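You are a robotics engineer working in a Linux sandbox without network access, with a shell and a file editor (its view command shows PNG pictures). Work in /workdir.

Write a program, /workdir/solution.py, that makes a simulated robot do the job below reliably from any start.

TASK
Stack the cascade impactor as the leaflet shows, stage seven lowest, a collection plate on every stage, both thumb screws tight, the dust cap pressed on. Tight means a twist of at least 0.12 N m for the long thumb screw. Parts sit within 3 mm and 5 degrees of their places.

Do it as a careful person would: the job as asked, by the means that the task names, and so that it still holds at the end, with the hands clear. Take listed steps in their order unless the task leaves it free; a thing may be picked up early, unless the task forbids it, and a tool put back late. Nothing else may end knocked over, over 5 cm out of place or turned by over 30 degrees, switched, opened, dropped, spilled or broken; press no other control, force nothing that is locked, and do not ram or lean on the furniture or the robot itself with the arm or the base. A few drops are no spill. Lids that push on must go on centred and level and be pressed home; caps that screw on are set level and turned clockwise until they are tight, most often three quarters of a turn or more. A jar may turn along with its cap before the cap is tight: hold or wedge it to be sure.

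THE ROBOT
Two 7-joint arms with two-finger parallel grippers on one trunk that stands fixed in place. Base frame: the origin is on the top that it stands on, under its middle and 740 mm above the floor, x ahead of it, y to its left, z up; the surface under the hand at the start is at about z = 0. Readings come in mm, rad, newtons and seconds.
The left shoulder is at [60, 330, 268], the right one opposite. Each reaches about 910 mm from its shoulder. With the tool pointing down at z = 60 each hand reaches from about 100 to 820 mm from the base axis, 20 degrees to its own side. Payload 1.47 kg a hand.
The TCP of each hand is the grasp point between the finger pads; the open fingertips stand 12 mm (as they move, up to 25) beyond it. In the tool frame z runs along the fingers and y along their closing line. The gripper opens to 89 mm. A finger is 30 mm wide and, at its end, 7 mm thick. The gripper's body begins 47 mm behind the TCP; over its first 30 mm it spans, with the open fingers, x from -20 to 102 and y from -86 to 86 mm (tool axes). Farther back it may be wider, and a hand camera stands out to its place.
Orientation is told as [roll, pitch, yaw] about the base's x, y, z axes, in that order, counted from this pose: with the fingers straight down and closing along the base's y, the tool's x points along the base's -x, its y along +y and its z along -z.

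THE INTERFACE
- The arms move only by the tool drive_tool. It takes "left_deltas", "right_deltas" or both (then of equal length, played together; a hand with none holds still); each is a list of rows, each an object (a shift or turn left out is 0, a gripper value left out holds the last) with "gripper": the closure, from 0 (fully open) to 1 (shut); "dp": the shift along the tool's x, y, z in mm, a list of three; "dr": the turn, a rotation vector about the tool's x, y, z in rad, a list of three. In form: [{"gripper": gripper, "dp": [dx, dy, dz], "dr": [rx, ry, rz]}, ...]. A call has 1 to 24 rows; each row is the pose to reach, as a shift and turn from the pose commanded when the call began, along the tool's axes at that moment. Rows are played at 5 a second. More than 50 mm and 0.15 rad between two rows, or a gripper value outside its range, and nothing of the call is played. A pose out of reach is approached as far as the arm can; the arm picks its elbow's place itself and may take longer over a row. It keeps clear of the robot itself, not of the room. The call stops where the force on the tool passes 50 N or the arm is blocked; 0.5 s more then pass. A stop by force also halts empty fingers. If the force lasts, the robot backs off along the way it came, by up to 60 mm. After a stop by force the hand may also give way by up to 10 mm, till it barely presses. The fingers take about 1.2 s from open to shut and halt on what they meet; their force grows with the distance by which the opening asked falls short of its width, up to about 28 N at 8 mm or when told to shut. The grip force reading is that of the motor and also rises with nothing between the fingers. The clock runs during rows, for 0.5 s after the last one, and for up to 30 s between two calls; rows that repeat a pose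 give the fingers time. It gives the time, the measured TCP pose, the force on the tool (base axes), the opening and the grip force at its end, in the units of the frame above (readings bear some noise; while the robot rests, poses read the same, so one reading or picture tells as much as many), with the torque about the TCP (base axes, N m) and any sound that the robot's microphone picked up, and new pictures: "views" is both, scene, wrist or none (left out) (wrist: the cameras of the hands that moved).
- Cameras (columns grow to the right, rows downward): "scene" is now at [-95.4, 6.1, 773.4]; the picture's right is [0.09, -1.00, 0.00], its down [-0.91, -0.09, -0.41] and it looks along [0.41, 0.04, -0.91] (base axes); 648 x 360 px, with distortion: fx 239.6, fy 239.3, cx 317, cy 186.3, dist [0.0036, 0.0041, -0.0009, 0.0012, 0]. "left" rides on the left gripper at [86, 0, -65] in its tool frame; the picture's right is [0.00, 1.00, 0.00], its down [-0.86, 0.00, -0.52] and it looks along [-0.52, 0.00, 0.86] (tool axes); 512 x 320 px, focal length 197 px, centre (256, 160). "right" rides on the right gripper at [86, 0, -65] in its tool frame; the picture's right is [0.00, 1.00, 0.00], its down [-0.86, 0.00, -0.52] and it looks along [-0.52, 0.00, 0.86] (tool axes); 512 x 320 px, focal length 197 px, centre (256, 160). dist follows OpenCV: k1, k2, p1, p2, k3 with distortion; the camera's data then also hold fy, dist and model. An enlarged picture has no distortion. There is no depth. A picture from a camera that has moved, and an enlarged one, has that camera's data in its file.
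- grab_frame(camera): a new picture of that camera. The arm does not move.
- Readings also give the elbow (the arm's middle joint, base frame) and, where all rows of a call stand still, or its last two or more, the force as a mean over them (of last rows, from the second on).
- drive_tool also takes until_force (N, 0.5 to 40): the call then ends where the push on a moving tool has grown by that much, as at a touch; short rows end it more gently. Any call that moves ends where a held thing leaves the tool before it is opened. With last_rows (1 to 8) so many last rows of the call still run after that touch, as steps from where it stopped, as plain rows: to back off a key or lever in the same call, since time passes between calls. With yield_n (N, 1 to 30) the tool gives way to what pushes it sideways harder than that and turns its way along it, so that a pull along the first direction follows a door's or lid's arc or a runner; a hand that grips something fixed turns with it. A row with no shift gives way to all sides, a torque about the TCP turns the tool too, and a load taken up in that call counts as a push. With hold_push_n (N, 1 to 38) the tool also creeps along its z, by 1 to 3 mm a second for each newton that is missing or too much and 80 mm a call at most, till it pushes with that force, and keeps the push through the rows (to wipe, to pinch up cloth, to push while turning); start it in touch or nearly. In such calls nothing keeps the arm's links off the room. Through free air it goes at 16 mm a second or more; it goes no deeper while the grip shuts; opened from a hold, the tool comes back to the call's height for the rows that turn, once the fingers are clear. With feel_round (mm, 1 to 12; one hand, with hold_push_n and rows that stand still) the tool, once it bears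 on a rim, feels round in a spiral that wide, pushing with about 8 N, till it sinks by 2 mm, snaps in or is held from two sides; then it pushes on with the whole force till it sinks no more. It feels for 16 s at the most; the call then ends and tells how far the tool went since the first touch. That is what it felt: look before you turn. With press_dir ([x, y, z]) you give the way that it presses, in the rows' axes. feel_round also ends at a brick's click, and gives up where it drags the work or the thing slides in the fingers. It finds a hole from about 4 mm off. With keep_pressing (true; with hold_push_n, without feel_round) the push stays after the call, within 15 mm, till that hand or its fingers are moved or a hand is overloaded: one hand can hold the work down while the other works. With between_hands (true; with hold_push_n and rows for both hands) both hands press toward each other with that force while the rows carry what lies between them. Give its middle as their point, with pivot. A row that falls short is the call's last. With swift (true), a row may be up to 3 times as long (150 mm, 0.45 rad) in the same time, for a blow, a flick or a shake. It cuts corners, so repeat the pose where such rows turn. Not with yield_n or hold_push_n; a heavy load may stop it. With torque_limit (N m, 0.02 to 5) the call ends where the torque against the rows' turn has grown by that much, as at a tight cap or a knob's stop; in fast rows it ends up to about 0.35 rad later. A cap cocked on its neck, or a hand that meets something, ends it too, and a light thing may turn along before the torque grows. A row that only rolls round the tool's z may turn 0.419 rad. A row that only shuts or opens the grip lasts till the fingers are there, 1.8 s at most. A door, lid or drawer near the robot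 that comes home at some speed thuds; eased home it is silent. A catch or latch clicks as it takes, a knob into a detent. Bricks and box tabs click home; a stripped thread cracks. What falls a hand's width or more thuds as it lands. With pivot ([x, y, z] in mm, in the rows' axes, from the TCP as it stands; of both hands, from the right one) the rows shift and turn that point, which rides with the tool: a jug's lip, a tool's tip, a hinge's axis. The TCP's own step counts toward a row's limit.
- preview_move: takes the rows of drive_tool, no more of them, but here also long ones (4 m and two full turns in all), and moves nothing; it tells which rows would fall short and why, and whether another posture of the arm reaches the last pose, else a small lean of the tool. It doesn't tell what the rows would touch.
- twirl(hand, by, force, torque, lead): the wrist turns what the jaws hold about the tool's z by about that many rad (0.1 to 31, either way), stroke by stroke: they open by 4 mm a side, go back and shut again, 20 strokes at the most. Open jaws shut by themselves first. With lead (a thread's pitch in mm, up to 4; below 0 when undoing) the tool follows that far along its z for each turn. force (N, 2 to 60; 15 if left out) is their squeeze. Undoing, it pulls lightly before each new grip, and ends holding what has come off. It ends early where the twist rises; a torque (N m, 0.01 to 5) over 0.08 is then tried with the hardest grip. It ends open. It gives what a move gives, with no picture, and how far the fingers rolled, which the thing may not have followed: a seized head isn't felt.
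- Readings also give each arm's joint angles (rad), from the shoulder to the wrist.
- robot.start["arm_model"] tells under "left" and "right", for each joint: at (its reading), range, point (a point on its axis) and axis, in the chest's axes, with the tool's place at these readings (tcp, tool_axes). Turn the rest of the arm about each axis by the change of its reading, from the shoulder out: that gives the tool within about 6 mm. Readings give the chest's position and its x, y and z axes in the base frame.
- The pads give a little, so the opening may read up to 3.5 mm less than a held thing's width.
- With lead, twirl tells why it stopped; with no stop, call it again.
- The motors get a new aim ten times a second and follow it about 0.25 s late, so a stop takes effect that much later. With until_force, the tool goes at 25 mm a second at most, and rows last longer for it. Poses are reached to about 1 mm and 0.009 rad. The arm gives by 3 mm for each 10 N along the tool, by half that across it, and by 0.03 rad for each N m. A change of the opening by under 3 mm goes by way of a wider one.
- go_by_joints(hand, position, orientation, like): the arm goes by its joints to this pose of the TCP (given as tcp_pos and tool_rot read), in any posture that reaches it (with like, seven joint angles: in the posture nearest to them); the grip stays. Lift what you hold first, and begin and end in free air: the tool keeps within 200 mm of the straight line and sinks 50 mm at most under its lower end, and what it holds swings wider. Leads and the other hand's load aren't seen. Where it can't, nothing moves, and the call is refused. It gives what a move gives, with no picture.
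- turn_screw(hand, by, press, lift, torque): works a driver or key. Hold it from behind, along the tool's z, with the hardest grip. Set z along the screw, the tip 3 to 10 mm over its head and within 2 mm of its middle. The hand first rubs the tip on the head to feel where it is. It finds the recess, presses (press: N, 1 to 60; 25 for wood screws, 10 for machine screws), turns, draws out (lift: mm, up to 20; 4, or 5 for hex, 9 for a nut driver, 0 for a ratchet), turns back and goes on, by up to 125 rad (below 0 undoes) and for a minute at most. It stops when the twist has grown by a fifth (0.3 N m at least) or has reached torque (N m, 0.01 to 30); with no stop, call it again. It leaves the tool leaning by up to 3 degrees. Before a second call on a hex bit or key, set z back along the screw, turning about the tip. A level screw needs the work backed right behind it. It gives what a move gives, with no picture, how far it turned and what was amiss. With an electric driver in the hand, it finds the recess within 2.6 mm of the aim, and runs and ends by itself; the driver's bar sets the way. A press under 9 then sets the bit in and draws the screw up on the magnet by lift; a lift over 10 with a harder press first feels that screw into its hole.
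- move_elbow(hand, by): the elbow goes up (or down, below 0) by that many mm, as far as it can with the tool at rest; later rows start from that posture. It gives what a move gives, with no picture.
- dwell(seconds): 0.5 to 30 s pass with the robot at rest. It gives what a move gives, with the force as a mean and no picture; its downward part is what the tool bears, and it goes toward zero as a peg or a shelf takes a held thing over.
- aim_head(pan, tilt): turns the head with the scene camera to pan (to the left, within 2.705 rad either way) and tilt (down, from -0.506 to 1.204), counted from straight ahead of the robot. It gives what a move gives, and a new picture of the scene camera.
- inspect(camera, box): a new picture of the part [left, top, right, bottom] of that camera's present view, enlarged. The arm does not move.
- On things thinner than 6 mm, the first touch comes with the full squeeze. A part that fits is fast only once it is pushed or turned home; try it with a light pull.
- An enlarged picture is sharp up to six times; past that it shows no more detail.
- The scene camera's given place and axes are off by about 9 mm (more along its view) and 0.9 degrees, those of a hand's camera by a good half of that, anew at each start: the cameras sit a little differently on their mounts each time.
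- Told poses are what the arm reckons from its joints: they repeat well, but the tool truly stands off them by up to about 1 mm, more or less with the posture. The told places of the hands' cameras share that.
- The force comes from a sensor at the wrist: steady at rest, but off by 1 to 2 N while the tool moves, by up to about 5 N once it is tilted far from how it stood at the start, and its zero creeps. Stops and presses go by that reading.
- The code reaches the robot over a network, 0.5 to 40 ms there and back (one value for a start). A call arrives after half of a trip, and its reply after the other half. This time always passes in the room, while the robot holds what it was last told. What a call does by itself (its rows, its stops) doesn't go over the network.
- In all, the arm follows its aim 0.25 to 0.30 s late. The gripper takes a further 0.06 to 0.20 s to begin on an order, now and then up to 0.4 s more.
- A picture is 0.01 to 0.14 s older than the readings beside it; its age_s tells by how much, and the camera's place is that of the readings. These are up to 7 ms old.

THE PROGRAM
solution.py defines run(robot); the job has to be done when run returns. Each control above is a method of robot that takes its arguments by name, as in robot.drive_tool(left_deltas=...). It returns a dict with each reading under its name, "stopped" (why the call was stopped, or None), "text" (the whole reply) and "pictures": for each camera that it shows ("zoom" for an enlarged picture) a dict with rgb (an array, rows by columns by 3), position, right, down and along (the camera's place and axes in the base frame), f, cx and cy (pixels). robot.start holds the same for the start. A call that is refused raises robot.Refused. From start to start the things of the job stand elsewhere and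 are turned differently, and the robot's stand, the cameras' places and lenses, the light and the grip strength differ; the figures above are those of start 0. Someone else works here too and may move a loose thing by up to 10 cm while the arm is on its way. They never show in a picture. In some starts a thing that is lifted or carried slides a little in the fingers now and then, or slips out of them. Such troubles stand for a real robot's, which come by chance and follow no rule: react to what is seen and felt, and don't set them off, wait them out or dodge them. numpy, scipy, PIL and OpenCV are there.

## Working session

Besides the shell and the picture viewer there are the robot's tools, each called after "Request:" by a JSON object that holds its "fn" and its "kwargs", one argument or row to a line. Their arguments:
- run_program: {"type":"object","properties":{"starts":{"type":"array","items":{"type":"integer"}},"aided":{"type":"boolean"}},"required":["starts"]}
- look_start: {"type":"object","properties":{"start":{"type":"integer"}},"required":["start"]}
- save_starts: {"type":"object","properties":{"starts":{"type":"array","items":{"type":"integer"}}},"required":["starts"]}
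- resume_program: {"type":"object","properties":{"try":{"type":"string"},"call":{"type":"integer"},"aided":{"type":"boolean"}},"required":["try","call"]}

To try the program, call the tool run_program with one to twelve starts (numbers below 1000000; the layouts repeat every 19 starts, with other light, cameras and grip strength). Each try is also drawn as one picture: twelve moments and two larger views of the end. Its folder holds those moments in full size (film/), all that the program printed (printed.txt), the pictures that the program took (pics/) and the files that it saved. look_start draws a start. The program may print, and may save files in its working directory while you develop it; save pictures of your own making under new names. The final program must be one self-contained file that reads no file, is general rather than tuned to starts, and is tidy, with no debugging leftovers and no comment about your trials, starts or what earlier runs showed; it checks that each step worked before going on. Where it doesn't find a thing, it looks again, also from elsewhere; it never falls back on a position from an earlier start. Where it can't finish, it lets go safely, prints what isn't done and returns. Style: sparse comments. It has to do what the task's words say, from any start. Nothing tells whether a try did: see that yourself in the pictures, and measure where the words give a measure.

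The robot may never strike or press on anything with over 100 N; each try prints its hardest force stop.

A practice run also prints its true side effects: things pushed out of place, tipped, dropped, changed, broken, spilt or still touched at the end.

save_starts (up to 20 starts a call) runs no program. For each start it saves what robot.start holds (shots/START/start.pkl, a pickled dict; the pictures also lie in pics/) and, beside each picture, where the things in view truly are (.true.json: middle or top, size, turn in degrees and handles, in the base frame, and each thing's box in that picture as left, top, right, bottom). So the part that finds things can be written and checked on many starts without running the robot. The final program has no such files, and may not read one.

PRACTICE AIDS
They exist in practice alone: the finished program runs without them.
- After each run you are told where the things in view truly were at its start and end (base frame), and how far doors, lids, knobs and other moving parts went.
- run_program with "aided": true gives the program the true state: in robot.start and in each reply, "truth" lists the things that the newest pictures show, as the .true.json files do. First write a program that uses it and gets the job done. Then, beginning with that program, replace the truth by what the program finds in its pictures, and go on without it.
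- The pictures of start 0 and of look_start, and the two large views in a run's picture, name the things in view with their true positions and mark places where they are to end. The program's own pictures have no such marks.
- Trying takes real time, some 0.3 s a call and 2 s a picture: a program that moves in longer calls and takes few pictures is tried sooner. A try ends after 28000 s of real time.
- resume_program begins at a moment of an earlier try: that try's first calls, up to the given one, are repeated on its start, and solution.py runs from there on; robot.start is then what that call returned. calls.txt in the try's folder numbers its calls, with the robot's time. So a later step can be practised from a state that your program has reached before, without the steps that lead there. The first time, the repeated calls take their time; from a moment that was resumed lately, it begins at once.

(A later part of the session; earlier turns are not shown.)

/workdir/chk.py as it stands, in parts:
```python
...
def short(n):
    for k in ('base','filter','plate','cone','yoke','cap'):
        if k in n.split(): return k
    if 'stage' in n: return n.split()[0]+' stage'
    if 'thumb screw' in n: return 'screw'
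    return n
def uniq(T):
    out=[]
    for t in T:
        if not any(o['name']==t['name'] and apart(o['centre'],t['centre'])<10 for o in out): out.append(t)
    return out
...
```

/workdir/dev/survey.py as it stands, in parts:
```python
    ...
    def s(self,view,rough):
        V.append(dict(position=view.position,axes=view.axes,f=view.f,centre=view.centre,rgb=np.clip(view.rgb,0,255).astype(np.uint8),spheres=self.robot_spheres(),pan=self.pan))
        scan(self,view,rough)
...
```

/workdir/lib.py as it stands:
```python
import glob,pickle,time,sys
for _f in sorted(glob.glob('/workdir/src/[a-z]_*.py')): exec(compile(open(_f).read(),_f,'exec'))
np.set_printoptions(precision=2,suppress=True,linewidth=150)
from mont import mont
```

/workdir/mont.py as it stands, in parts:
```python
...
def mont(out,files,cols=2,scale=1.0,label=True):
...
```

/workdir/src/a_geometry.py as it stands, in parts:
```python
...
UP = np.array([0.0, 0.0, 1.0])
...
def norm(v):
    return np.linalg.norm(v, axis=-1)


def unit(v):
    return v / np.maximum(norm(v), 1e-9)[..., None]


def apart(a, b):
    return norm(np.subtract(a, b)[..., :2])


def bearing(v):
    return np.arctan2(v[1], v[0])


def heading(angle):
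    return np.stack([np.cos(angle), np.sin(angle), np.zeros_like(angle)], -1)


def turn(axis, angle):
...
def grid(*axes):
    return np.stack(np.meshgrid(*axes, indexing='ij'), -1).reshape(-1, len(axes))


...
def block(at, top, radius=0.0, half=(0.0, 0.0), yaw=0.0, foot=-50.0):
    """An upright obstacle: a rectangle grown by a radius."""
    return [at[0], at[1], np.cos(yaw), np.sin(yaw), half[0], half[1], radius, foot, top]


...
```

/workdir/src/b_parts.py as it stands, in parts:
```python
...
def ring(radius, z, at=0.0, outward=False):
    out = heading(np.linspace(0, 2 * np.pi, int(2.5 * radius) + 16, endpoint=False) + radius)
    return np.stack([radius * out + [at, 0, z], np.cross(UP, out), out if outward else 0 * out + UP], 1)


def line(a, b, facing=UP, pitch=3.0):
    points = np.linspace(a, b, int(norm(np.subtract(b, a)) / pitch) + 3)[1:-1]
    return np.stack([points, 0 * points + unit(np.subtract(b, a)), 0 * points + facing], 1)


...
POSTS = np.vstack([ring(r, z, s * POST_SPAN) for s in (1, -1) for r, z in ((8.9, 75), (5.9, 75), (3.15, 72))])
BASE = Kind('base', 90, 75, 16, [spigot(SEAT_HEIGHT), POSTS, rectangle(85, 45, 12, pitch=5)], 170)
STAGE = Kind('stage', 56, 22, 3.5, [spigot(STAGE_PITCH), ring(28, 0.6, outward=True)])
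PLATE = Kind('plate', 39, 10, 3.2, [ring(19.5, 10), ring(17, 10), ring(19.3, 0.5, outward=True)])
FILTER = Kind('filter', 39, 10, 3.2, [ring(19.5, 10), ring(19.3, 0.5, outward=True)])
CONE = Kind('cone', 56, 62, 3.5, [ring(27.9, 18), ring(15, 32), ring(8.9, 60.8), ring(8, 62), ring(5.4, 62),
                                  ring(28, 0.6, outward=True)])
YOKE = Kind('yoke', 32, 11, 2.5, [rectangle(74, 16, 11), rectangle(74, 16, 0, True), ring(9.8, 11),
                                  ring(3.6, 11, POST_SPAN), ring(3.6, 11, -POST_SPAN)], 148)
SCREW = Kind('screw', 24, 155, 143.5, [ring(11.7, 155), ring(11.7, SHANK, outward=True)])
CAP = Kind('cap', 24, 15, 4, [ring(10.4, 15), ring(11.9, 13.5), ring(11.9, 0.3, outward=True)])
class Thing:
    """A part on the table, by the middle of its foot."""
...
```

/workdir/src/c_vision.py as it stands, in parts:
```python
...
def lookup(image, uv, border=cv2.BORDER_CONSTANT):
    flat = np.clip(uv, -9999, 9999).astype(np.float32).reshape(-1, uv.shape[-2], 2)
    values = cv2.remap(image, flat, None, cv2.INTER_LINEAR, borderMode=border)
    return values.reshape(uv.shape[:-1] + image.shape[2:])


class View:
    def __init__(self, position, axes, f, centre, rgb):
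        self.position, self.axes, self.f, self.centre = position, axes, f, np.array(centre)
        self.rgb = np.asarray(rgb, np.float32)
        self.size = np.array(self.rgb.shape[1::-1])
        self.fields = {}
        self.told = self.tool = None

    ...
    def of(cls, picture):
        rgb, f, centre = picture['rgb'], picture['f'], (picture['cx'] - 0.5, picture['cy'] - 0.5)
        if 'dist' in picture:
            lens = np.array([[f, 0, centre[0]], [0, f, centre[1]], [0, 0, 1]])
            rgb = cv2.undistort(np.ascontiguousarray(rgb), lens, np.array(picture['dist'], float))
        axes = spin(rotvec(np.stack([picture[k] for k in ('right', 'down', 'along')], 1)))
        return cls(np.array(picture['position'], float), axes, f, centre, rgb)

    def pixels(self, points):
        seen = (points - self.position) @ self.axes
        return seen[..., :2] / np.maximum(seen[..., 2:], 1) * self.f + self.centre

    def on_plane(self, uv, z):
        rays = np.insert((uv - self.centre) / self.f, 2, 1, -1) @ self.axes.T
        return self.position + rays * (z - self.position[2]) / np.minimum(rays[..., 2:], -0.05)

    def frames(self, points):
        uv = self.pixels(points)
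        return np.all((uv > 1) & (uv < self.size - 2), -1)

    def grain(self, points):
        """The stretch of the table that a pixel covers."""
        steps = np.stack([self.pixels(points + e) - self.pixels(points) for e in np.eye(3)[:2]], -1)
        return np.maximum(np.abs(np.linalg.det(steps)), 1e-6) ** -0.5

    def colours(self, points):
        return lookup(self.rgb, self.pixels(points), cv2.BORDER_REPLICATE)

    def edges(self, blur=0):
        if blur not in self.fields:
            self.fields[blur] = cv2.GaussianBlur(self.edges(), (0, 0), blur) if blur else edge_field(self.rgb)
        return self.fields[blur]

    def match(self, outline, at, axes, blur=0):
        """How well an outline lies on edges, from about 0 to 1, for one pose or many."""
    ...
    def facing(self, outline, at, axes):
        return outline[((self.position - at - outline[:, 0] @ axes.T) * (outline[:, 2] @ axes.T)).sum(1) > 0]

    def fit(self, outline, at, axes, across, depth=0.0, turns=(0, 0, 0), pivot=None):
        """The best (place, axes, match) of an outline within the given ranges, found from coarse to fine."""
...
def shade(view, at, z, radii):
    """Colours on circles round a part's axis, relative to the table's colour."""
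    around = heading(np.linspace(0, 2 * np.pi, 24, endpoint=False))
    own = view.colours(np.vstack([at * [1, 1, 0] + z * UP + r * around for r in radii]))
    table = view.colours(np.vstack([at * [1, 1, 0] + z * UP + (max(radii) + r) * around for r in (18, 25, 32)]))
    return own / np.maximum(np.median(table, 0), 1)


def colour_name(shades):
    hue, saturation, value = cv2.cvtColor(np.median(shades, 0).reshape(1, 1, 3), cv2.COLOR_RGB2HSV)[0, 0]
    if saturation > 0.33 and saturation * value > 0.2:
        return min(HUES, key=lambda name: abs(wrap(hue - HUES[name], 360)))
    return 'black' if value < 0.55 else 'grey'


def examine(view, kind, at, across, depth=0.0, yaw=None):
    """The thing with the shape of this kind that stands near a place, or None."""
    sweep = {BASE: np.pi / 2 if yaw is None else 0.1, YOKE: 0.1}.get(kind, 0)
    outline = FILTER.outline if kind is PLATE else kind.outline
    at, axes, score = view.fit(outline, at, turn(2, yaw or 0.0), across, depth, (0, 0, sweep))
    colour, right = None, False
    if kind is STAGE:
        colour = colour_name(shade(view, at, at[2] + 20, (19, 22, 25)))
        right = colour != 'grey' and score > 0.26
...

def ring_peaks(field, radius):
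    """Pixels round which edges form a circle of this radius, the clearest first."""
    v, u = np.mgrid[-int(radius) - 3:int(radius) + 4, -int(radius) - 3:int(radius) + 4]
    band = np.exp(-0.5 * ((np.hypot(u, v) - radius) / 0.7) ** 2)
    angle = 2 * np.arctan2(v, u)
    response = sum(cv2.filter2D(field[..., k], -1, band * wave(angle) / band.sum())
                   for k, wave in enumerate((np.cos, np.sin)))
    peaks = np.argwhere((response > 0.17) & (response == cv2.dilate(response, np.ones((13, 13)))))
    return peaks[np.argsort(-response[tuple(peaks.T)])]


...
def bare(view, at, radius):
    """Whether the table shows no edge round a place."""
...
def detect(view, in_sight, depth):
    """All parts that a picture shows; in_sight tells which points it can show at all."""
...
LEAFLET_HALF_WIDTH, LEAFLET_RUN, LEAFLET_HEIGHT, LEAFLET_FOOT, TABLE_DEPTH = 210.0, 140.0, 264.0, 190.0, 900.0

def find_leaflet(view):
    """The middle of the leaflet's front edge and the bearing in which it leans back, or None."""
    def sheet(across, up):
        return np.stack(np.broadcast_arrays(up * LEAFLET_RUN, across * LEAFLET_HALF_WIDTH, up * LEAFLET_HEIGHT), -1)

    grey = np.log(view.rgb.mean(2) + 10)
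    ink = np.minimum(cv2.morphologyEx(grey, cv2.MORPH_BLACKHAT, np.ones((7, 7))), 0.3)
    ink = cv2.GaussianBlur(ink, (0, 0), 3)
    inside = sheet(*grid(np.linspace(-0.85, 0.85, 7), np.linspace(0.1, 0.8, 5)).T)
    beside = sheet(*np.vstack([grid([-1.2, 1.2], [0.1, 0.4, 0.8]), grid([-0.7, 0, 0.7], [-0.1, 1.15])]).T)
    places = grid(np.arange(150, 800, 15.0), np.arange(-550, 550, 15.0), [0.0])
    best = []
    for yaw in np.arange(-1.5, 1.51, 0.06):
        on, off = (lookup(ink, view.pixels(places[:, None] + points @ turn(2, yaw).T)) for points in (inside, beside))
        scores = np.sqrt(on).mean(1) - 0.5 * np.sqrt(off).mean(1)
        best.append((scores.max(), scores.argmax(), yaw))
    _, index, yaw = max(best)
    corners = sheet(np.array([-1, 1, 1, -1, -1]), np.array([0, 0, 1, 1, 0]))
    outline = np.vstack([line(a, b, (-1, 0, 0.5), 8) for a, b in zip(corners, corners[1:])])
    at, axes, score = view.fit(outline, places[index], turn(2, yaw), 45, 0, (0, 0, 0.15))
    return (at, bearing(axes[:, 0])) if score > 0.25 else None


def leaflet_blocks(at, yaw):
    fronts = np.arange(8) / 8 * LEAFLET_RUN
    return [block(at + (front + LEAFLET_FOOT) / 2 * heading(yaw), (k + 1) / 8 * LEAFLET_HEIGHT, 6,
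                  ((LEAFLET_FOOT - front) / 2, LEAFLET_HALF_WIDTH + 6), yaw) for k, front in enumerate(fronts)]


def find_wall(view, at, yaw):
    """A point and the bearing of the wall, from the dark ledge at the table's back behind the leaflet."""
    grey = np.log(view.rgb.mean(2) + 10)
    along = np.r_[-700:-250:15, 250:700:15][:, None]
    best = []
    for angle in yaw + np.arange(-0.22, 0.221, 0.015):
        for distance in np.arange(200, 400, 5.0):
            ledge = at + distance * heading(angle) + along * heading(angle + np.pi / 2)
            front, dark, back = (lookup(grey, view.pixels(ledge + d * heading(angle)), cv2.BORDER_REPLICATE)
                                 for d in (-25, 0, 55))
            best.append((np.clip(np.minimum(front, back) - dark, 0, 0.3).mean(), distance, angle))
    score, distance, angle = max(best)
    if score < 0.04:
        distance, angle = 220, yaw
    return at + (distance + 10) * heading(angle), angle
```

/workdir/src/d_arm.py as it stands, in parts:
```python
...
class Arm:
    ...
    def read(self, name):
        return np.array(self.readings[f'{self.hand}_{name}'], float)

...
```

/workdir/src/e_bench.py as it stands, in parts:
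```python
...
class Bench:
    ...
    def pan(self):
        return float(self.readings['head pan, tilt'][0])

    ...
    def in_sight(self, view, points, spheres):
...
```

View /workdir/tmp/m.png

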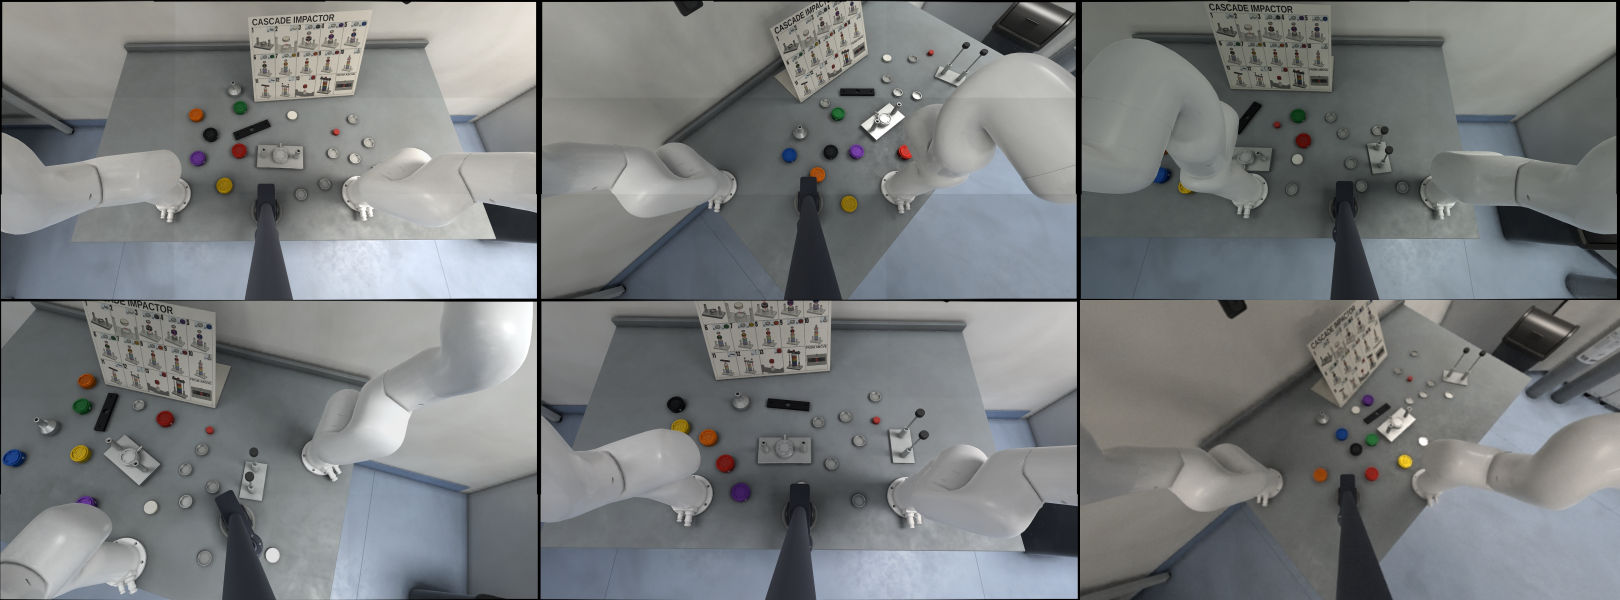

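```bash
cd /workdir && python3 - <<'E'
from chk import *
log=pickle.load(open('runs/009_start38/log.pkl','rb'))
ims=[]
for e in [log[0],log[1]]+log[-2:]:
    p=e[1]['scene'];print(e[3]['head pan, tilt'],p['position'],p['along']);ims.append(p['rgb'][...,::-1].copy())
import json
for f in sorted(glob.glob('runs/012_start69/pics/*scene.json')): print(f,open(f).read()[:160].replace('\n',''))
mont('tmp/m.png',ims[1:],3,.7)
E
cat > t7.py <<'E'
from chk import *
from multiprocessing import Pool
def views(L):
    for v in L['V']:
        yield View(v['position'],v['axes'],v['f'],v['centre'],v['rgb']),v
class B0(Bench):
    def __init__(s,L): s.fixtures=L['fixtures'];s.readings={'head pan, tilt':[0,0]};s.things=[];s.stack=[];s.screw_stand=[]
def one(f):
    L=pickle.load(open(f,'rb'));b=B0(L);out=[]
    for k,(view,v) in enumerate(views(L)):
        for t in detect(view,lambda P:b.in_sight(view,P,v['spheres']),20):
            uv=view.pixels(t.at+t.kind.height*UP*(1 if t.kind is SCREW else .5));r=int(max(t.kind.length*.75,30)/view.grain(t.at+t.kind.height*UP))
            crop=cv2.resize(cv2.getRectSubPix(v['rgb'],(2*r,2*r),tuple(uv)),(64,64),interpolation=cv2.INTER_AREA)
            out.append(dict(f=f,k=k,name=t.name,at=t.at,yaw=t.yaw,score=t.score,crop=crop,grain=view.grain(t.at),slope=apart(t.at,view.position)/view.position[2]))
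    return out
if __name__=='__main__':
    with Pool(2) as p: R=p.map(one,sorted(glob.glob('runs/01[012]*/log.pkl')))
    pickle.dump(R,open('tmp/det.pkl','wb'))
E
time python3 t7.py; cat > t8.py <<'E'
from chk import *
R=sum(pickle.load(open('tmp/det.pkl','rb')),[])
rows=[]
for name in ['base','filter','plate','cap','screw','cone','yoke','black stage','other']:
    D=sorted([d for d in R if d['name']==name or (name=='other' and 'stage' in d['name'] and 'black' not in d['name'])],key=lambda d:d['score'])
    n=len(D);idx=np.unique((np.linspace(0,1,22)**1.7*(n-1)).astype(int)) if n>22 else range(n)
    row=np.zeros((64,64*22,3),np.uint8)
    for j,i in enumerate(idx):
        c=D[i]['crop'][...,::-1].copy();cv2.putText(c,'%.2f'%D[i]['score']+('s' if D[i]['k']==0 else ''),(1,10),0,.38,(0,255,255),1);row[:,64*j:64*j+64]=c
    rows.append(row);print(name,n,end='; ')
cv2.imwrite('tmp/m2.png',np.vstack(rows))
E
python3 t8.py
```

```text
[0.15, 1.154] [-96.3   9.6 773.2] [ 0.4   0.06 -0.91]
[-0.002, 1.199] [-99.4  -0.1 770.3] [ 0.36 -0.   -0.93]
[2.201, 1.199] [-195.8   49.   770.3] [-0.21  0.29 -0.93]
[-2.199, 1.201] [-195.6  -49.   770.2] [-0.21 -0.29 -0.93]
runs/012_start69/pics/000_scene.json {"position": [-102.0, 21.1, 771.0], "right": [0.343, -0.9393, 0.0], "down": [-0.871, -0.318, -0.3744], "along": [0.3517, 0.1284, -0.9273], "f": 305.2, "cx": 317
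runs/012_start69/pics/006_scene.json {"position": [-99.6, 0.0, 770.1], "right": [-0.0002, -1.0, 0.0], "down": [-0.9326, 0.0002, -0.3608], "along": [0.3608, -0.0001, -0.9326], "f": 305.2, "cx": 317.
runs/012_start69/pics/007_scene.json {"position": [-106.9, 28.9, 770.1], "right": [0.4788, -0.8779, 0.0], "down": [-0.8188, -0.4466, -0.3608], "along": [0.3168, 0.1728, -0.9326], "f": 305.2, "cx": 
runs/012_start69/pics/008_scene.json {"position": [-106.9, -28.8, 770.1], "right": [-0.4771, -0.8788, 0.0], "down": [-0.8196, 0.445, -0.3609], "along": [0.3172, -0.1722, -0.9326], "f": 305.2, "cx":
base 83; filter 38; plate 462; cap 69; screw 80; cone 57; yoke 56; black stage 68; other 360; 
real	3m3.945s
user	5m26.750s
sys	0m3.350s
```

View /workdir/tmp/m.png

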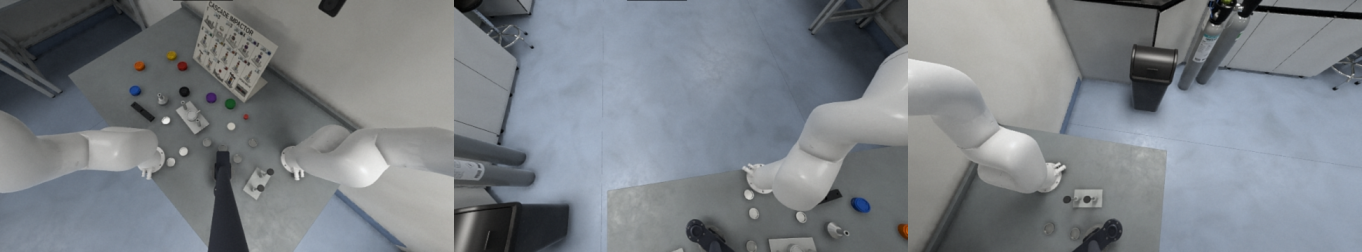

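View /workdir/tmp/m2.png

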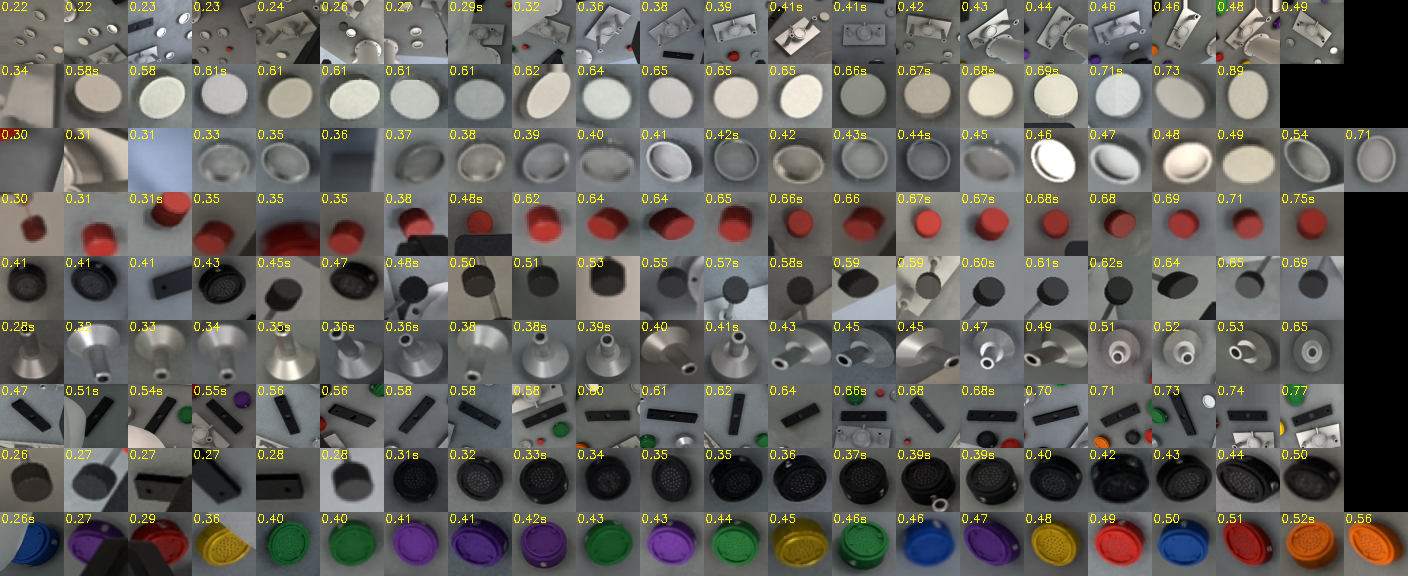

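```bash
cd /workdir && cat > t9.py <<'E'
from t7 import *
R=pickle.load(open('tmp/det.pkl','rb'))
rows=[]
for D in R:
    if not D: continue
    L=pickle.load(open(D[0]['f'],'rb'));T=uniq(L['T']);V=[v for v,_ in views(L)]
    for d in D:
        v=V[d['k']];at=d['at'];n=d['name']
        ok=any(short(t['name'])==n and apart(t['centre'][:2],at[:2])<25 for t in T)
        d['ok']=ok; d['mates']=sum(e['name']==n and e['k']!=d['k'] and apart(e['at'],at)<22 for e in D)
        r,z={'plate':(19.5,10),'filter':(19.5,10),'screw':(11.7,155),'cap':(11.5,14.5),'black stage':(27.9,18)}.get(n,(0,0))
        if r:
            kind={'plate':PLATE,'filter':FILTER,'screw':SCREW,'cap':CAP,'black stage':STAGE}[n]
            at,ax,_=v.fit(kind.outline,at,np.eye(3),1.5,20)
            o=v.facing(kind.outline,at,ax);a=(np.arctan2(o[:,0,1],o[:,0,0])%(2*np.pi)//(np.pi/3))
            d['sect']=np.sort([v.match(o[a==k],at,ax) for k in range(6)])
            d['bare']=bare(v,at,30)
            if n=='screw':
                s=shade(v,at,at[2]+155,(2,5,8)).mean(1);d['tex']=s.std()/s.mean()
                side=unit(np.cross(UP,v.position-at))*3
                o=np.vstack([line(k*side+55*UP,k*side+115*UP) for k in (1,-1)])
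                d['shank']=v.fit(o,at,turn(2,bearing(side)),(3,0))[2]
                d['pair']=any(e['name']==n and abs(apart(e['at'],at)-70)<14 for e in D)
        rows.append(d)
pickle.dump(rows,open('tmp/feat.pkl','wb'))
for n in ('plate','black stage'):
    G=[d for d in rows if d['name']==n and d['ok']];Bd=[d for d in rows if d['name']==n and not d['ok']]
    print(n,len(G),'score',np.percentile([d['score'] for d in G],[0,2,10,50]),'sect',np.percentile([d['sect'][0] for d in G],[0,2,10,50]),'bare',sum(d['bare'] for d in G))
    print('  bad',[(round(d['score'],2),round(float(d['sect'][0]),2),int(d['bare'])) for d in Bd])
S=[d for d in rows if d['name']=='screw']
G=[d for d in S if d['pair'] and d['mates']];print(len(G),[np.percentile([d[k] if k!='sect' else d[k][0] for d in G],[0,5,20,50,95,100]) for k in('score','tex','shank','sect')])
for d in S:
    if not(d['pair'] and d['mates']): print('%.2f tex %.2f shank %.2f sect %.2f slope %.2f'%(d['score'],d['tex'],d['shank'],d['sect'][0],d['slope']),int(d['pair']),d['mates'])
E
python3 t9.py
```

```text
plate 415 score [0.31 0.33 0.37 0.44] sect [-0.12  0.1   0.23  0.32] bare 0
  bad [(0.42, 0.29, 0), (0.5, 0.39, 0), (0.47, 0.37, 0), (0.43, 0.33, 0), (0.53, 0.43, 0), (0.39, 0.25, 0), (0.3, 0.04, 0), (0.47, 0.37, 0), (0.42, 0.32, 0), (0.37, 0.27, 0), (0.34, 0.27, 0), (0.34, 0.31, 0), (0.52, 0.41, 0), (0.44, 0.33, 0), (0.45, 0.38, 0), (0.4, 0.27, 0), (0.31, 0.21, 0), (0.55, 0.43, 0), (0.3, 0.02, 0), (0.42, 0.36, 0), (0.42, 0.33, 0), (0.49, 0.36, 0), (0.45, 0.35, 0), (0.41, 0.34, 0), (0.54, 0.38, 0), (0.43, 0.36, 0), (0.58, 0.43, 0), (0.54, 0.43, 0), (0.45, 0.37, 0), (0.43, 0.37, 0), (0.36, 0.29, 0), (0.38, 0.28, 0), (0.38, 0.27, 0), (0.44, 0.33, 0), (0.31, 0.07, 1), (0.51, 0.38, 0), (0.35, 0.08, 0), (0.56, 0.4, 0), (0.43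, 0.37, 0), (0.49, 0.36, 0), (0.54, 0.44, 0), (0.4, 0.36, 0), (0.31, -0.17, 0), (0.31, 0.02, 0), (0.48, 0.41, 0), (0.49, 0.43, 0), (0.42, 0.39, 0)]
black stage 58 score [0.28 0.29 0.32 0.39] sect [-0.01  0.2   0.22  0.28] bare 0
  bad [(0.28, -0.11, 0), (0.26, 0.08, 0), (0.35, 0.0, 0), (0.27, 0.05, 0), (0.42, 0.31, 0), (0.31, 0.1, 0), (0.27, -0.06, 0), (0.28, 0.06, 0), (0.27, 0.01, 0), (0.27, 0.07, 0)]
39 [array([0.49, 0.51, 0.57, 0.61, 0.65, 0.69]), array([0.01, 0.01, 0.01, 0.02, 0.03, 0.03]), array([0.02, 0.03, 0.18, 0.38, 0.6 , 0.64]), array([0.27, 0.28, 0.41, 0.49, 0.54, 0.56])]
0.59 tex 0.16 shank -0.07 sect 0.45 slope 0.41 0 0
0.51 tex 0.02 shank 0.32 sect 0.31 slope 0.57 0 1
0.51 tex 0.01 shank 0.13 sect 0.27 slope 0.73 0 1
0.57 tex 0.34 shank -0.26 sect 0.36 slope 0.63 1 0
0.55 tex 0.02 shank 0.17 sect 0.31 slope 0.90 0 1
0.50 tex 0.01 shank 0.35 sect 0.28 slope 0.72 0 1
0.67 tex 0.01 shank 0.45 sect 0.55 slope 0.59 0 1
0.62 tex 0.02 shank 0.66 sect 0.38 slope 0.36 0 1
0.47 tex 1.53 shank -0.03 sect 0.16 slope 1.18 0 0
0.59 tex 0.06 shank 0.26 sect 0.40 slope 0.33 1 0
0.59 tex 0.01 shank 0.43 sect 0.44 slope 0.27 1 0
0.55 tex 0.02 shank 0.74 sect 0.32 slope 0.83 0 0
0.43 tex 0.22 shank 0.00 sect 0.28 slope 0.55 0 0
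0.53 tex 0.03 shank 0.77 sect 0.35 slope 1.15 1 0
0.61 tex 0.02 shank 0.59 sect 0.48 slope 1.25 1 0
0.58 tex 0.01 shank 0.64 sect 0.45 slope 1.27 1 0
0.58 tex 0.03 shank 0.72 sect 0.44 slope 0.76 1 0
0.55 tex 0.03 shank 0.63 sect 0.34 slope 0.86 0 1
0.58 tex 0.03 shank 0.53 sect 0.42 slope 0.32 1 0
0.64 tex 0.01 shank 0.44 sect 0.37 slope 0.38 0 1
0.42 tex 0.26 shank 0.09 sect 0.11 slope 0.79 0 0
0.59 tex 0.01 shank 0.35 sect 0.41 slope 0.86 0 1
0.56 tex 0.01 shank 0.36 sect 0.39 slope 0.69 0 2
0.62 tex 0.04 shank 0.47 sect 0.53 slope 0.42 1 0
0.48 tex 0.04 shank 0.36 sect 0.15 slope 0.36 1 0
0.46 tex 0.20 shank 0.14 sect 0.15 slope 0.75 0 0
0.53 tex 0.02 shank 0.45 sect 0.31 slope 1.17 0 3
0.48 tex 0.42 shank 0.09 sect 0.28 slope 0.53 0 0
0.60 tex 0.76 shank 0.26 sect 0.49 slope 0.96 0 0
0.65 tex 0.01 shank 0.67 sect 0.51 slope 0.42 0 3
0.58 tex 0.01 shank 0.57 sect 0.46 slope 1.23 1 0
0.47 tex 0.01 shank 0.47 sect 0.40 slope 1.24 1 0
0.44 tex 0.08 shank -0.08 sect 0.28 slope 0.52 0 0
0.41 tex 0.32 shank -0.20 sect -0.02 slope 0.15 0 0
0.41 tex 0.16 shank -0.06 sect 0.17 slope 0.47 0 0
0.69 tex 0.01 shank 0.10 sect 0.53 slope 0.27 1 0
0.61 tex 0.01 shank -0.01 sect 0.44 slope 0.18 1 0
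0.41 tex 0.23 shank -0.15 sect 0.11 slope 0.39 0 0
0.47 tex 0.18 shank 0.01 sect 0.13 slope 0.73 0 0
0.47 tex 0.03 shank 0.46 sect 0.25 slope 1.17 1 0
0.45 tex 0.03 shank 0.52 sect 0.25 slope 1.19 1 0
```

```bash
cd /workdir && python3 - <<'E'
s=open('src/c_vision.py').read()
a=s.index("def examine(");b=s.index("def ring_peaks")
s=s[:a]+'''def unbroken(view, outline, at, axes):
    """Whether every side of a round outline lies on edges."""
    outline = view.facing(outline, at, axes)
    sides = bearing(outline[:, 0].T) % (2 * np.pi) // (np.pi / 3)
    return min(view.match(outline[sides == k], at, axes) for k in range(6)) > 0.12


def examine(view, kind, at, across, depth=0.0, yaw=None):
    """The thing with the shape of this kind that stands near a place, or None."""
    sweep = {BASE: np.pi / 2 if yaw is None else 0.1, YOKE: 0.1}.get(kind, 0)
    outline = FILTER.outline if kind is PLATE else kind.outline
    at, axes, score = view.fit(outline, at, turn(2, yaw or 0.0), across, depth, (0, 0, sweep))
    colour, right = None, False
    if kind is STAGE:
        colour = colour_name(shade(view, at, at[2] + 20, (19, 22, 25)))
        right = colour != 'grey' and score > 0.25
    elif kind in (PLATE, FILTER):
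        dish, _, dish_score = view.fit(PLATE.outline, at, axes, 3, depth)
        face = shade(view, at, at[2] + 10, (5, 10, 14, 16)).mean(1)
        glare = np.median(view.colours(at[None] + 10 * UP)) > 243
        plain = view.match(ring(17, 10), dish, axes) < 0.16 and face.std() < 0.045 * face.mean()
        if plain and face.mean() > 1.2 and not glare:
            kind = FILTER
        else:
            kind, at, score = PLATE, dish, dish_score
        right = score > 0.3 and colour_name(shade(view, at, at[2] + 10, (5, 10, 18))) == 'grey'
    elif kind is CAP:
        right = score > 0.42 and colour_name(shade(view, at, at[2] + 15, (3, 7))) == 'red'
    elif kind is SCREW:
        face = shade(view, at, at[2] + 155, (2, 5, 8)).mean(1)
        right = score > 0.42 and face.mean() < 0.7 and face.std() < 0.07 * face.mean()
    elif kind is CONE:
        bore = shade(view, at, at[2] + 62, (1, 2.5)).mean()
        right = score > 0.27 and bore < 0.8 and colour_name(shade(view, at, at[2] + 24, (20, 24))) == 'grey'
    elif kind is BASE:
        right = score > 0.29 and view.match(POSTS, at, axes) > 0.15
    elif kind is YOKE:
        right = score > 0.35
    if right and (kind in (CONE, BASE, YOKE) or unbroken(view, kind.outline, at, axes)):
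        return Thing(kind, at, bearing(axes[:, 0]), colour, score)
    return None


'''+s[b:]
open('src/c_vision.py','w').write(s)
E
cat > t10.py <<'E'
from t7 import *
import json
src=open('src/c_vision.py').read();a=src.index('def find_leaflet');b=src.index('def leaflet_blocks')
exec(src[a:b].replace("return (at, bearing(axes[:, 0])) if score > 0.25 else None","return places[index][:2],round(yaw,2),at[:2].round(),round(bearing(axes[:, 0]),2),round(score,2)"))
def one(n):
    d=glob.glob(f'runs/01?_start{n}')[0];f=sorted(glob.glob(d+'/pics/*scene.png'))[1]
    p=json.load(open(f[:-3]+'json'));p['rgb']=cv2.imread(f)[...,::-1]
    return n%19,*find_leaflet(View.of(p))
with Pool(2) as p:
    for r in p.map(one,range(57,76)): print(*r)
E
python3 t10.py
```

```text
0 [495.  20.] -0.66 [509.  46.] -0.81 0.37
1 [495. -25.] -0.78 [515. -26.] -0.76 0.48
2 [585. 110.] -0.84 [524. 111.] -0.74 0.3
3 [525. 185.] 0.0 [539. 216.] -0.05 0.41
4 [465. -10.] -0.72 [498.   3.] -0.77 0.49
5 [ 525. -190.] 0.0 [ 534. -190.] -0.0 0.36
6 [ 555. -130.] 0.72 [ 561. -147.] 0.71 0.38
7 [420. -85.] -0.54 [450. -78.] -0.55 0.57
8 [480. 245.] 0.0 [513. 257.] 0.0 0.44
9 [480.  50.] 0.0 [482.  73.] -0.15 0.54
10 [435. -25.] -0.66 [458. -27.] -0.66 0.55
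11 [450. -10.] -1.02 [479.  -7.] -0.92 0.47
12 [465. -85.] 0.54 [ 450. -119.] 0.39 0.06
13 [720. -70.] 0.54 [692. -69.] 0.69 0.12
14 [495. -25.] 0.72 [535. -45.] 0.77 0.39
15 [495. 140.] 0.0 [501. 112.] 0.09 0.4
16 [450. -55.] -0.72 [479. -45.] -0.7 0.39
17 [450. 275.] -0.12 [473. 250.] -0.06 0.48
18 [510. -70.] 0.72 [541. -89.] 0.72 0.54
```

```bash
cd /workdir && python3 - <<'E'
s=open('src/c_vision.py').read()
a=s.index("    best = []\n    for yaw in np.arange(-1.5");b=s.index("def leaflet_blocks")
s=s[:a]+'''    corners = sheet(np.array([-1, 1, 1, -1, -1]), np.array([0, 0, 1, 1, 0]))
    outline = np.vstack([line(a, b, (-1, 0, 0.5), 8) for a, b in zip(corners, corners[1:])])
    fits = []
    for yaw in np.arange(-1.4, 1.41, 0.1):
        on, off = (lookup(ink, view.pixels(places[:, None] + points @ turn(2, yaw).T)) for points in (inside, beside))
        printed = np.sqrt(on).mean(1) - 0.5 * np.sqrt(off).mean(1)
        fits.append(view.fit(outline, places[printed.argmax()], turn(2, yaw), 70, 0, (0, 0, 0.08)))
    at, axes, score = max(fits, key=lambda fit: fit[2])
    return (at, bearing(axes[:, 0])) if score > 0.25 else None


'''+s[b:]
open('src/c_vision.py','w').write(s)
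s=open('t10.py').read()
s=s.replace("places[index][:2],round(yaw,2),","np.sort([f[2] for f in fits if apart(f[0],at)>15])[-2:],")
open('t10.py','w').write(s)
E
time python3 t10.py
```

```text
0 [0.25 0.26] [510.  46.] -0.81 0.37
1 [0.29 0.4 ] [515. -26.] -0.76 0.48
2 [0.21 0.23] [521. 109.] -0.74 0.33
3 [0.19 0.3 ] [540. 216.] -0.05 0.41
4 [0.22 0.3 ] [498.   3.] -0.77 0.49
5 [0.27 0.43] [ 460. -168.] 0.07 0.51
6 [0.24 0.3 ] [ 561. -147.] 0.71 0.38
7 [0.23 0.29] [450. -78.] -0.55 0.57
8 [0.41 0.44] [492. 260.] -0.04 0.45
9 [0.21 0.31] [482.  74.] -0.15 0.54
10 [0.18 0.24] [457. -27.] -0.66 0.55
11 [0.14 0.2 ] [479.  -7.] -0.92 0.47
12 [0.24 0.25] [530.  50.] -0.74 0.45
13 [0.3  0.32] [ 629. -100.] 0.99 0.34
14 [0.14 0.18] [535. -45.] 0.77 0.39
15 [0.2  0.34] [501. 112.] 0.09 0.41
16 [0.23 0.34] [479. -44.] -0.7 0.39
17 [0.19 0.33] [473. 250.] -0.06 0.48
18 [0.27 0.28] [541. -89.] 0.71 0.54
real	0m6.646s
user	0m12.466s
sys	0m0.169s
```

```bash
cd /workdir && python3 - <<'E'
s=open('src/c_vision.py').read()
s=s.replace('''    at, axes, score = max(fits, key=lambda fit: fit[2])
''','''
    def merit(fit):
        paper, table = (lookup(grey, view.pixels(fit[0] + sheet(np.linspace(-1, 1, 30), up) @ fit[1].T))
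                        for up in (0.02, -0.04))
        return fit[2] + np.clip(paper - table, 0, 0.25).mean()

    at, axes, score = max(fits, key=merit)
''')
s=s.replace("if score > 0.25 else None\n\n\ndef leaflet","if score > 0.22 else None\n\n\ndef leaflet")
open('src/c_vision.py','w').write(s)
E
cat > t10.py <<'E'
from t7 import *
import json
def one(n):
    d=glob.glob(f'runs/01?_start{n}')[0];f=sorted(glob.glob(d+'/pics/*scene.png'))[1]
    p=json.load(open(f[:-3]+'json'));p['rgb']=cv2.imread(f)[...,::-1]
    v=View.of(p);at,yaw=find_leaflet(v);im=v.rgb[...,::-1].astype(np.uint8).copy()
    c=np.array([[0,-210,0],[0,210,0],[140,210,264],[140,-210,264]])@turn(2,yaw).T+at
    cv2.polylines(im,[v.pixels(c).round().astype(int)],True,(0,0,255))
    w,a=find_wall(v,at,yaw)
    cv2.polylines(im,[v.pixels(w+np.array([[-600],[600]])*heading(a+np.pi/2)).round().astype(int)],False,(255,0,0))
    u=int(np.clip(v.pixels(c).mean(0)[0]-110,0,428))
    return im[:150,u:u+220],(n%19,at[:2].round(),round(yaw,2),round(a-yaw,2),round(apart(w,at)))
with Pool(2) as p: R=p.map(one,range(57,76))
for r in R: print(*r[1],end=' | ')
mont('tmp/m.png',[r[0] for r in R],7,1)
E
python3 t10.py
```

```text
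0 [510.  46.] -0.81 0.02 260 | 1 [515. -26.] -0.76 -0.04 240 | 2 [514. 108.] -0.83 0.05 270 | 3 [539. 216.] -0.05 0.05 250 | 4 [498.   3.] -0.77 -0.01 265 | 5 [ 460. -168.] 0.07 -0.06 290 | 6 [ 586. -142.] 0.68 0.11 240 | 7 [450. -77.] -0.56 -0.21 245 | 8 [492. 260.] -0.04 0.02 275 | 9 [482.  74.] -0.15 0.15 270 | 10 [457. -27.] -0.66 -0.09 250 | 11 [479.  -7.] -0.92 0.12 245 | 12 [530.  50.] -0.74 -0.04 260 | 13 [ 629. -100.] 0.99 -0.19 250 | 14 [535. -45.] 0.77 0.0 235 | 15 [517. 111.] 0.12 -0.13 250 | 16 [479. -44.] -0.7 -0.12 270 | 17 [473. 250.] -0.06 0.05 240 | 18 [541. -89.] 0.71 0.08 240 | 
```

View /workdir/tmp/m.png

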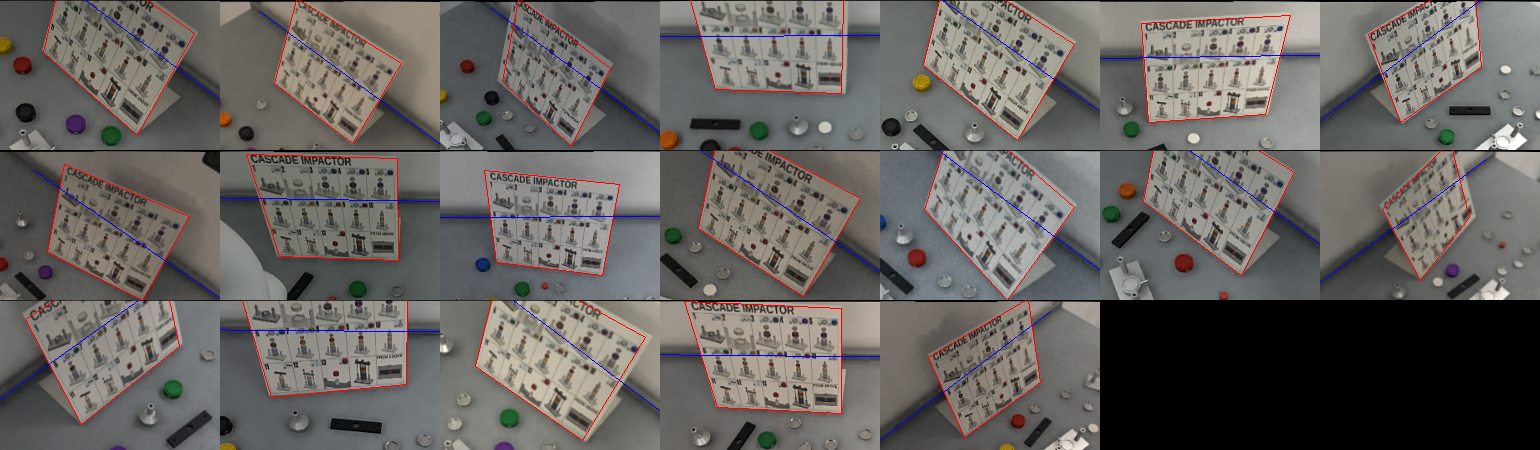

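```bash
cd /workdir && python3 - <<'E'
s=open('src/c_vision.py').read()
a=s.index("    def merit(fit):");b=s.index("def find_wall")
s=s[:a]+'''    def merit(fit):
        paper, table = (lookup(grey, view.pixels(fit[0] + sheet(*np.vstack([
            grid(np.linspace(-1, 1, 20), [-out]), grid([-1 - out, 1 + out], np.linspace(0, 0.5, 8))]).T) @ fit[1].T))
            for out in (-0.02, 0.04))
        return fit[2] + np.clip(paper - table, 0, 0.25).mean()

    fits = sorted(fits, key=merit)[-8:]
    at, axes, score = max(fits + [view.fit(outline, *fit[:2], 25, 30, (0, 0, 0.12)) for fit in fits], key=merit)
    return (view.on_plane(view.pixels(at), 0), bearing(axes[:, 0])) if score > 0.22 else None


def leaflet_blocks(at, yaw):
    fronts = np.arange(8) / 8 * LEAFLET_RUN
    return [block(at + (front + LEAFLET_FOOT) / 2 * heading(yaw), (k + 1) / 8 * LEAFLET_HEIGHT, 8,
                  ((LEAFLET_FOOT - front) / 2, LEAFLET_HALF_WIDTH + 10), yaw) for k, front in enumerate(fronts)]


'''+s[b:]
open('src/c_vision.py','w').write(s)
E
python3 t10.py; python3 - <<'E'
import sys;sys.path.insert(0,'/workdir')
from t7 import *
ims=[]
for f in sorted(glob.glob('runs/01[012]*/log.pkl')):
    L=pickle.load(open(f,'rb'))
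    for k,(view,v) in enumerate(views(L)):
        p=view.position
        if k and abs(p[1])>abs(p[0])*1.6 and 200<norm(p[:2])<520 and view.frames(np.array([[-110,0,100],[100,0,100],[0,0,0],[0,0,230]])).all() and len(ims)<4:
            im=v['rgb'][...,::-1].copy()
            for P in ([[-100,25,90],[70,25,90],[70,25,110],[-100,25,110]],[[-100,-25,90],[70,-25,90],[70,-25,110],[-100,-25,110]],[[0,0,110],[-33,0,258]]):
                cv2.polylines(im,[view.pixels(np.array(P,float)).round().astype(int)],True,(0,255,0))
            ims.append(cv2.getRectSubPix(im,(330,330),tuple(view.pixels(np.array([0,0,110.])))));print(p)
mont('tmp/m2.png',ims,4,1)
E
```

```text
0 [511.  46.] -0.82 0.02 260 | 1 [518. -24.] -0.78 -0.03 240 | 2 [515. 115.] -0.8 0.02 270 | 3 [539. 209.] -0.05 0.05 250 | 4 [499.   4.] -0.77 -0.01 265 | 5 [ 461. -172.] 0.08 -0.07 290 | 6 [ 588. -145.] 0.72 0.08 245 | 7 [450. -77.] -0.56 -0.2 245 | 8 [493. 265.] -0.05 0.03 270 | 9 [481.  74.] -0.15 0.15 270 | 10 [457. -27.] -0.66 -0.09 250 | 11 [480.  -6.] -0.92 0.12 245 | 12 [530.  50.] -0.74 -0.04 260 | 13 [ 626. -111.] 0.94 -0.15 260 | 14 [541. -51.] 0.77 0.0 235 | 15 [518. 114.] 0.09 -0.12 245 | 16 [475. -50.] -0.7 -0.1 260 | 17 [473. 251.] -0.06 0.05 240 | 18 [541. -89.] 0.71 0.08 240 | [-247.28 -438.85  395.47]
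[-247.53 -438.96  395.51]
[-246.77 -439.09  395.1 ]
[-247.93 -438.94  394.7 ]
```

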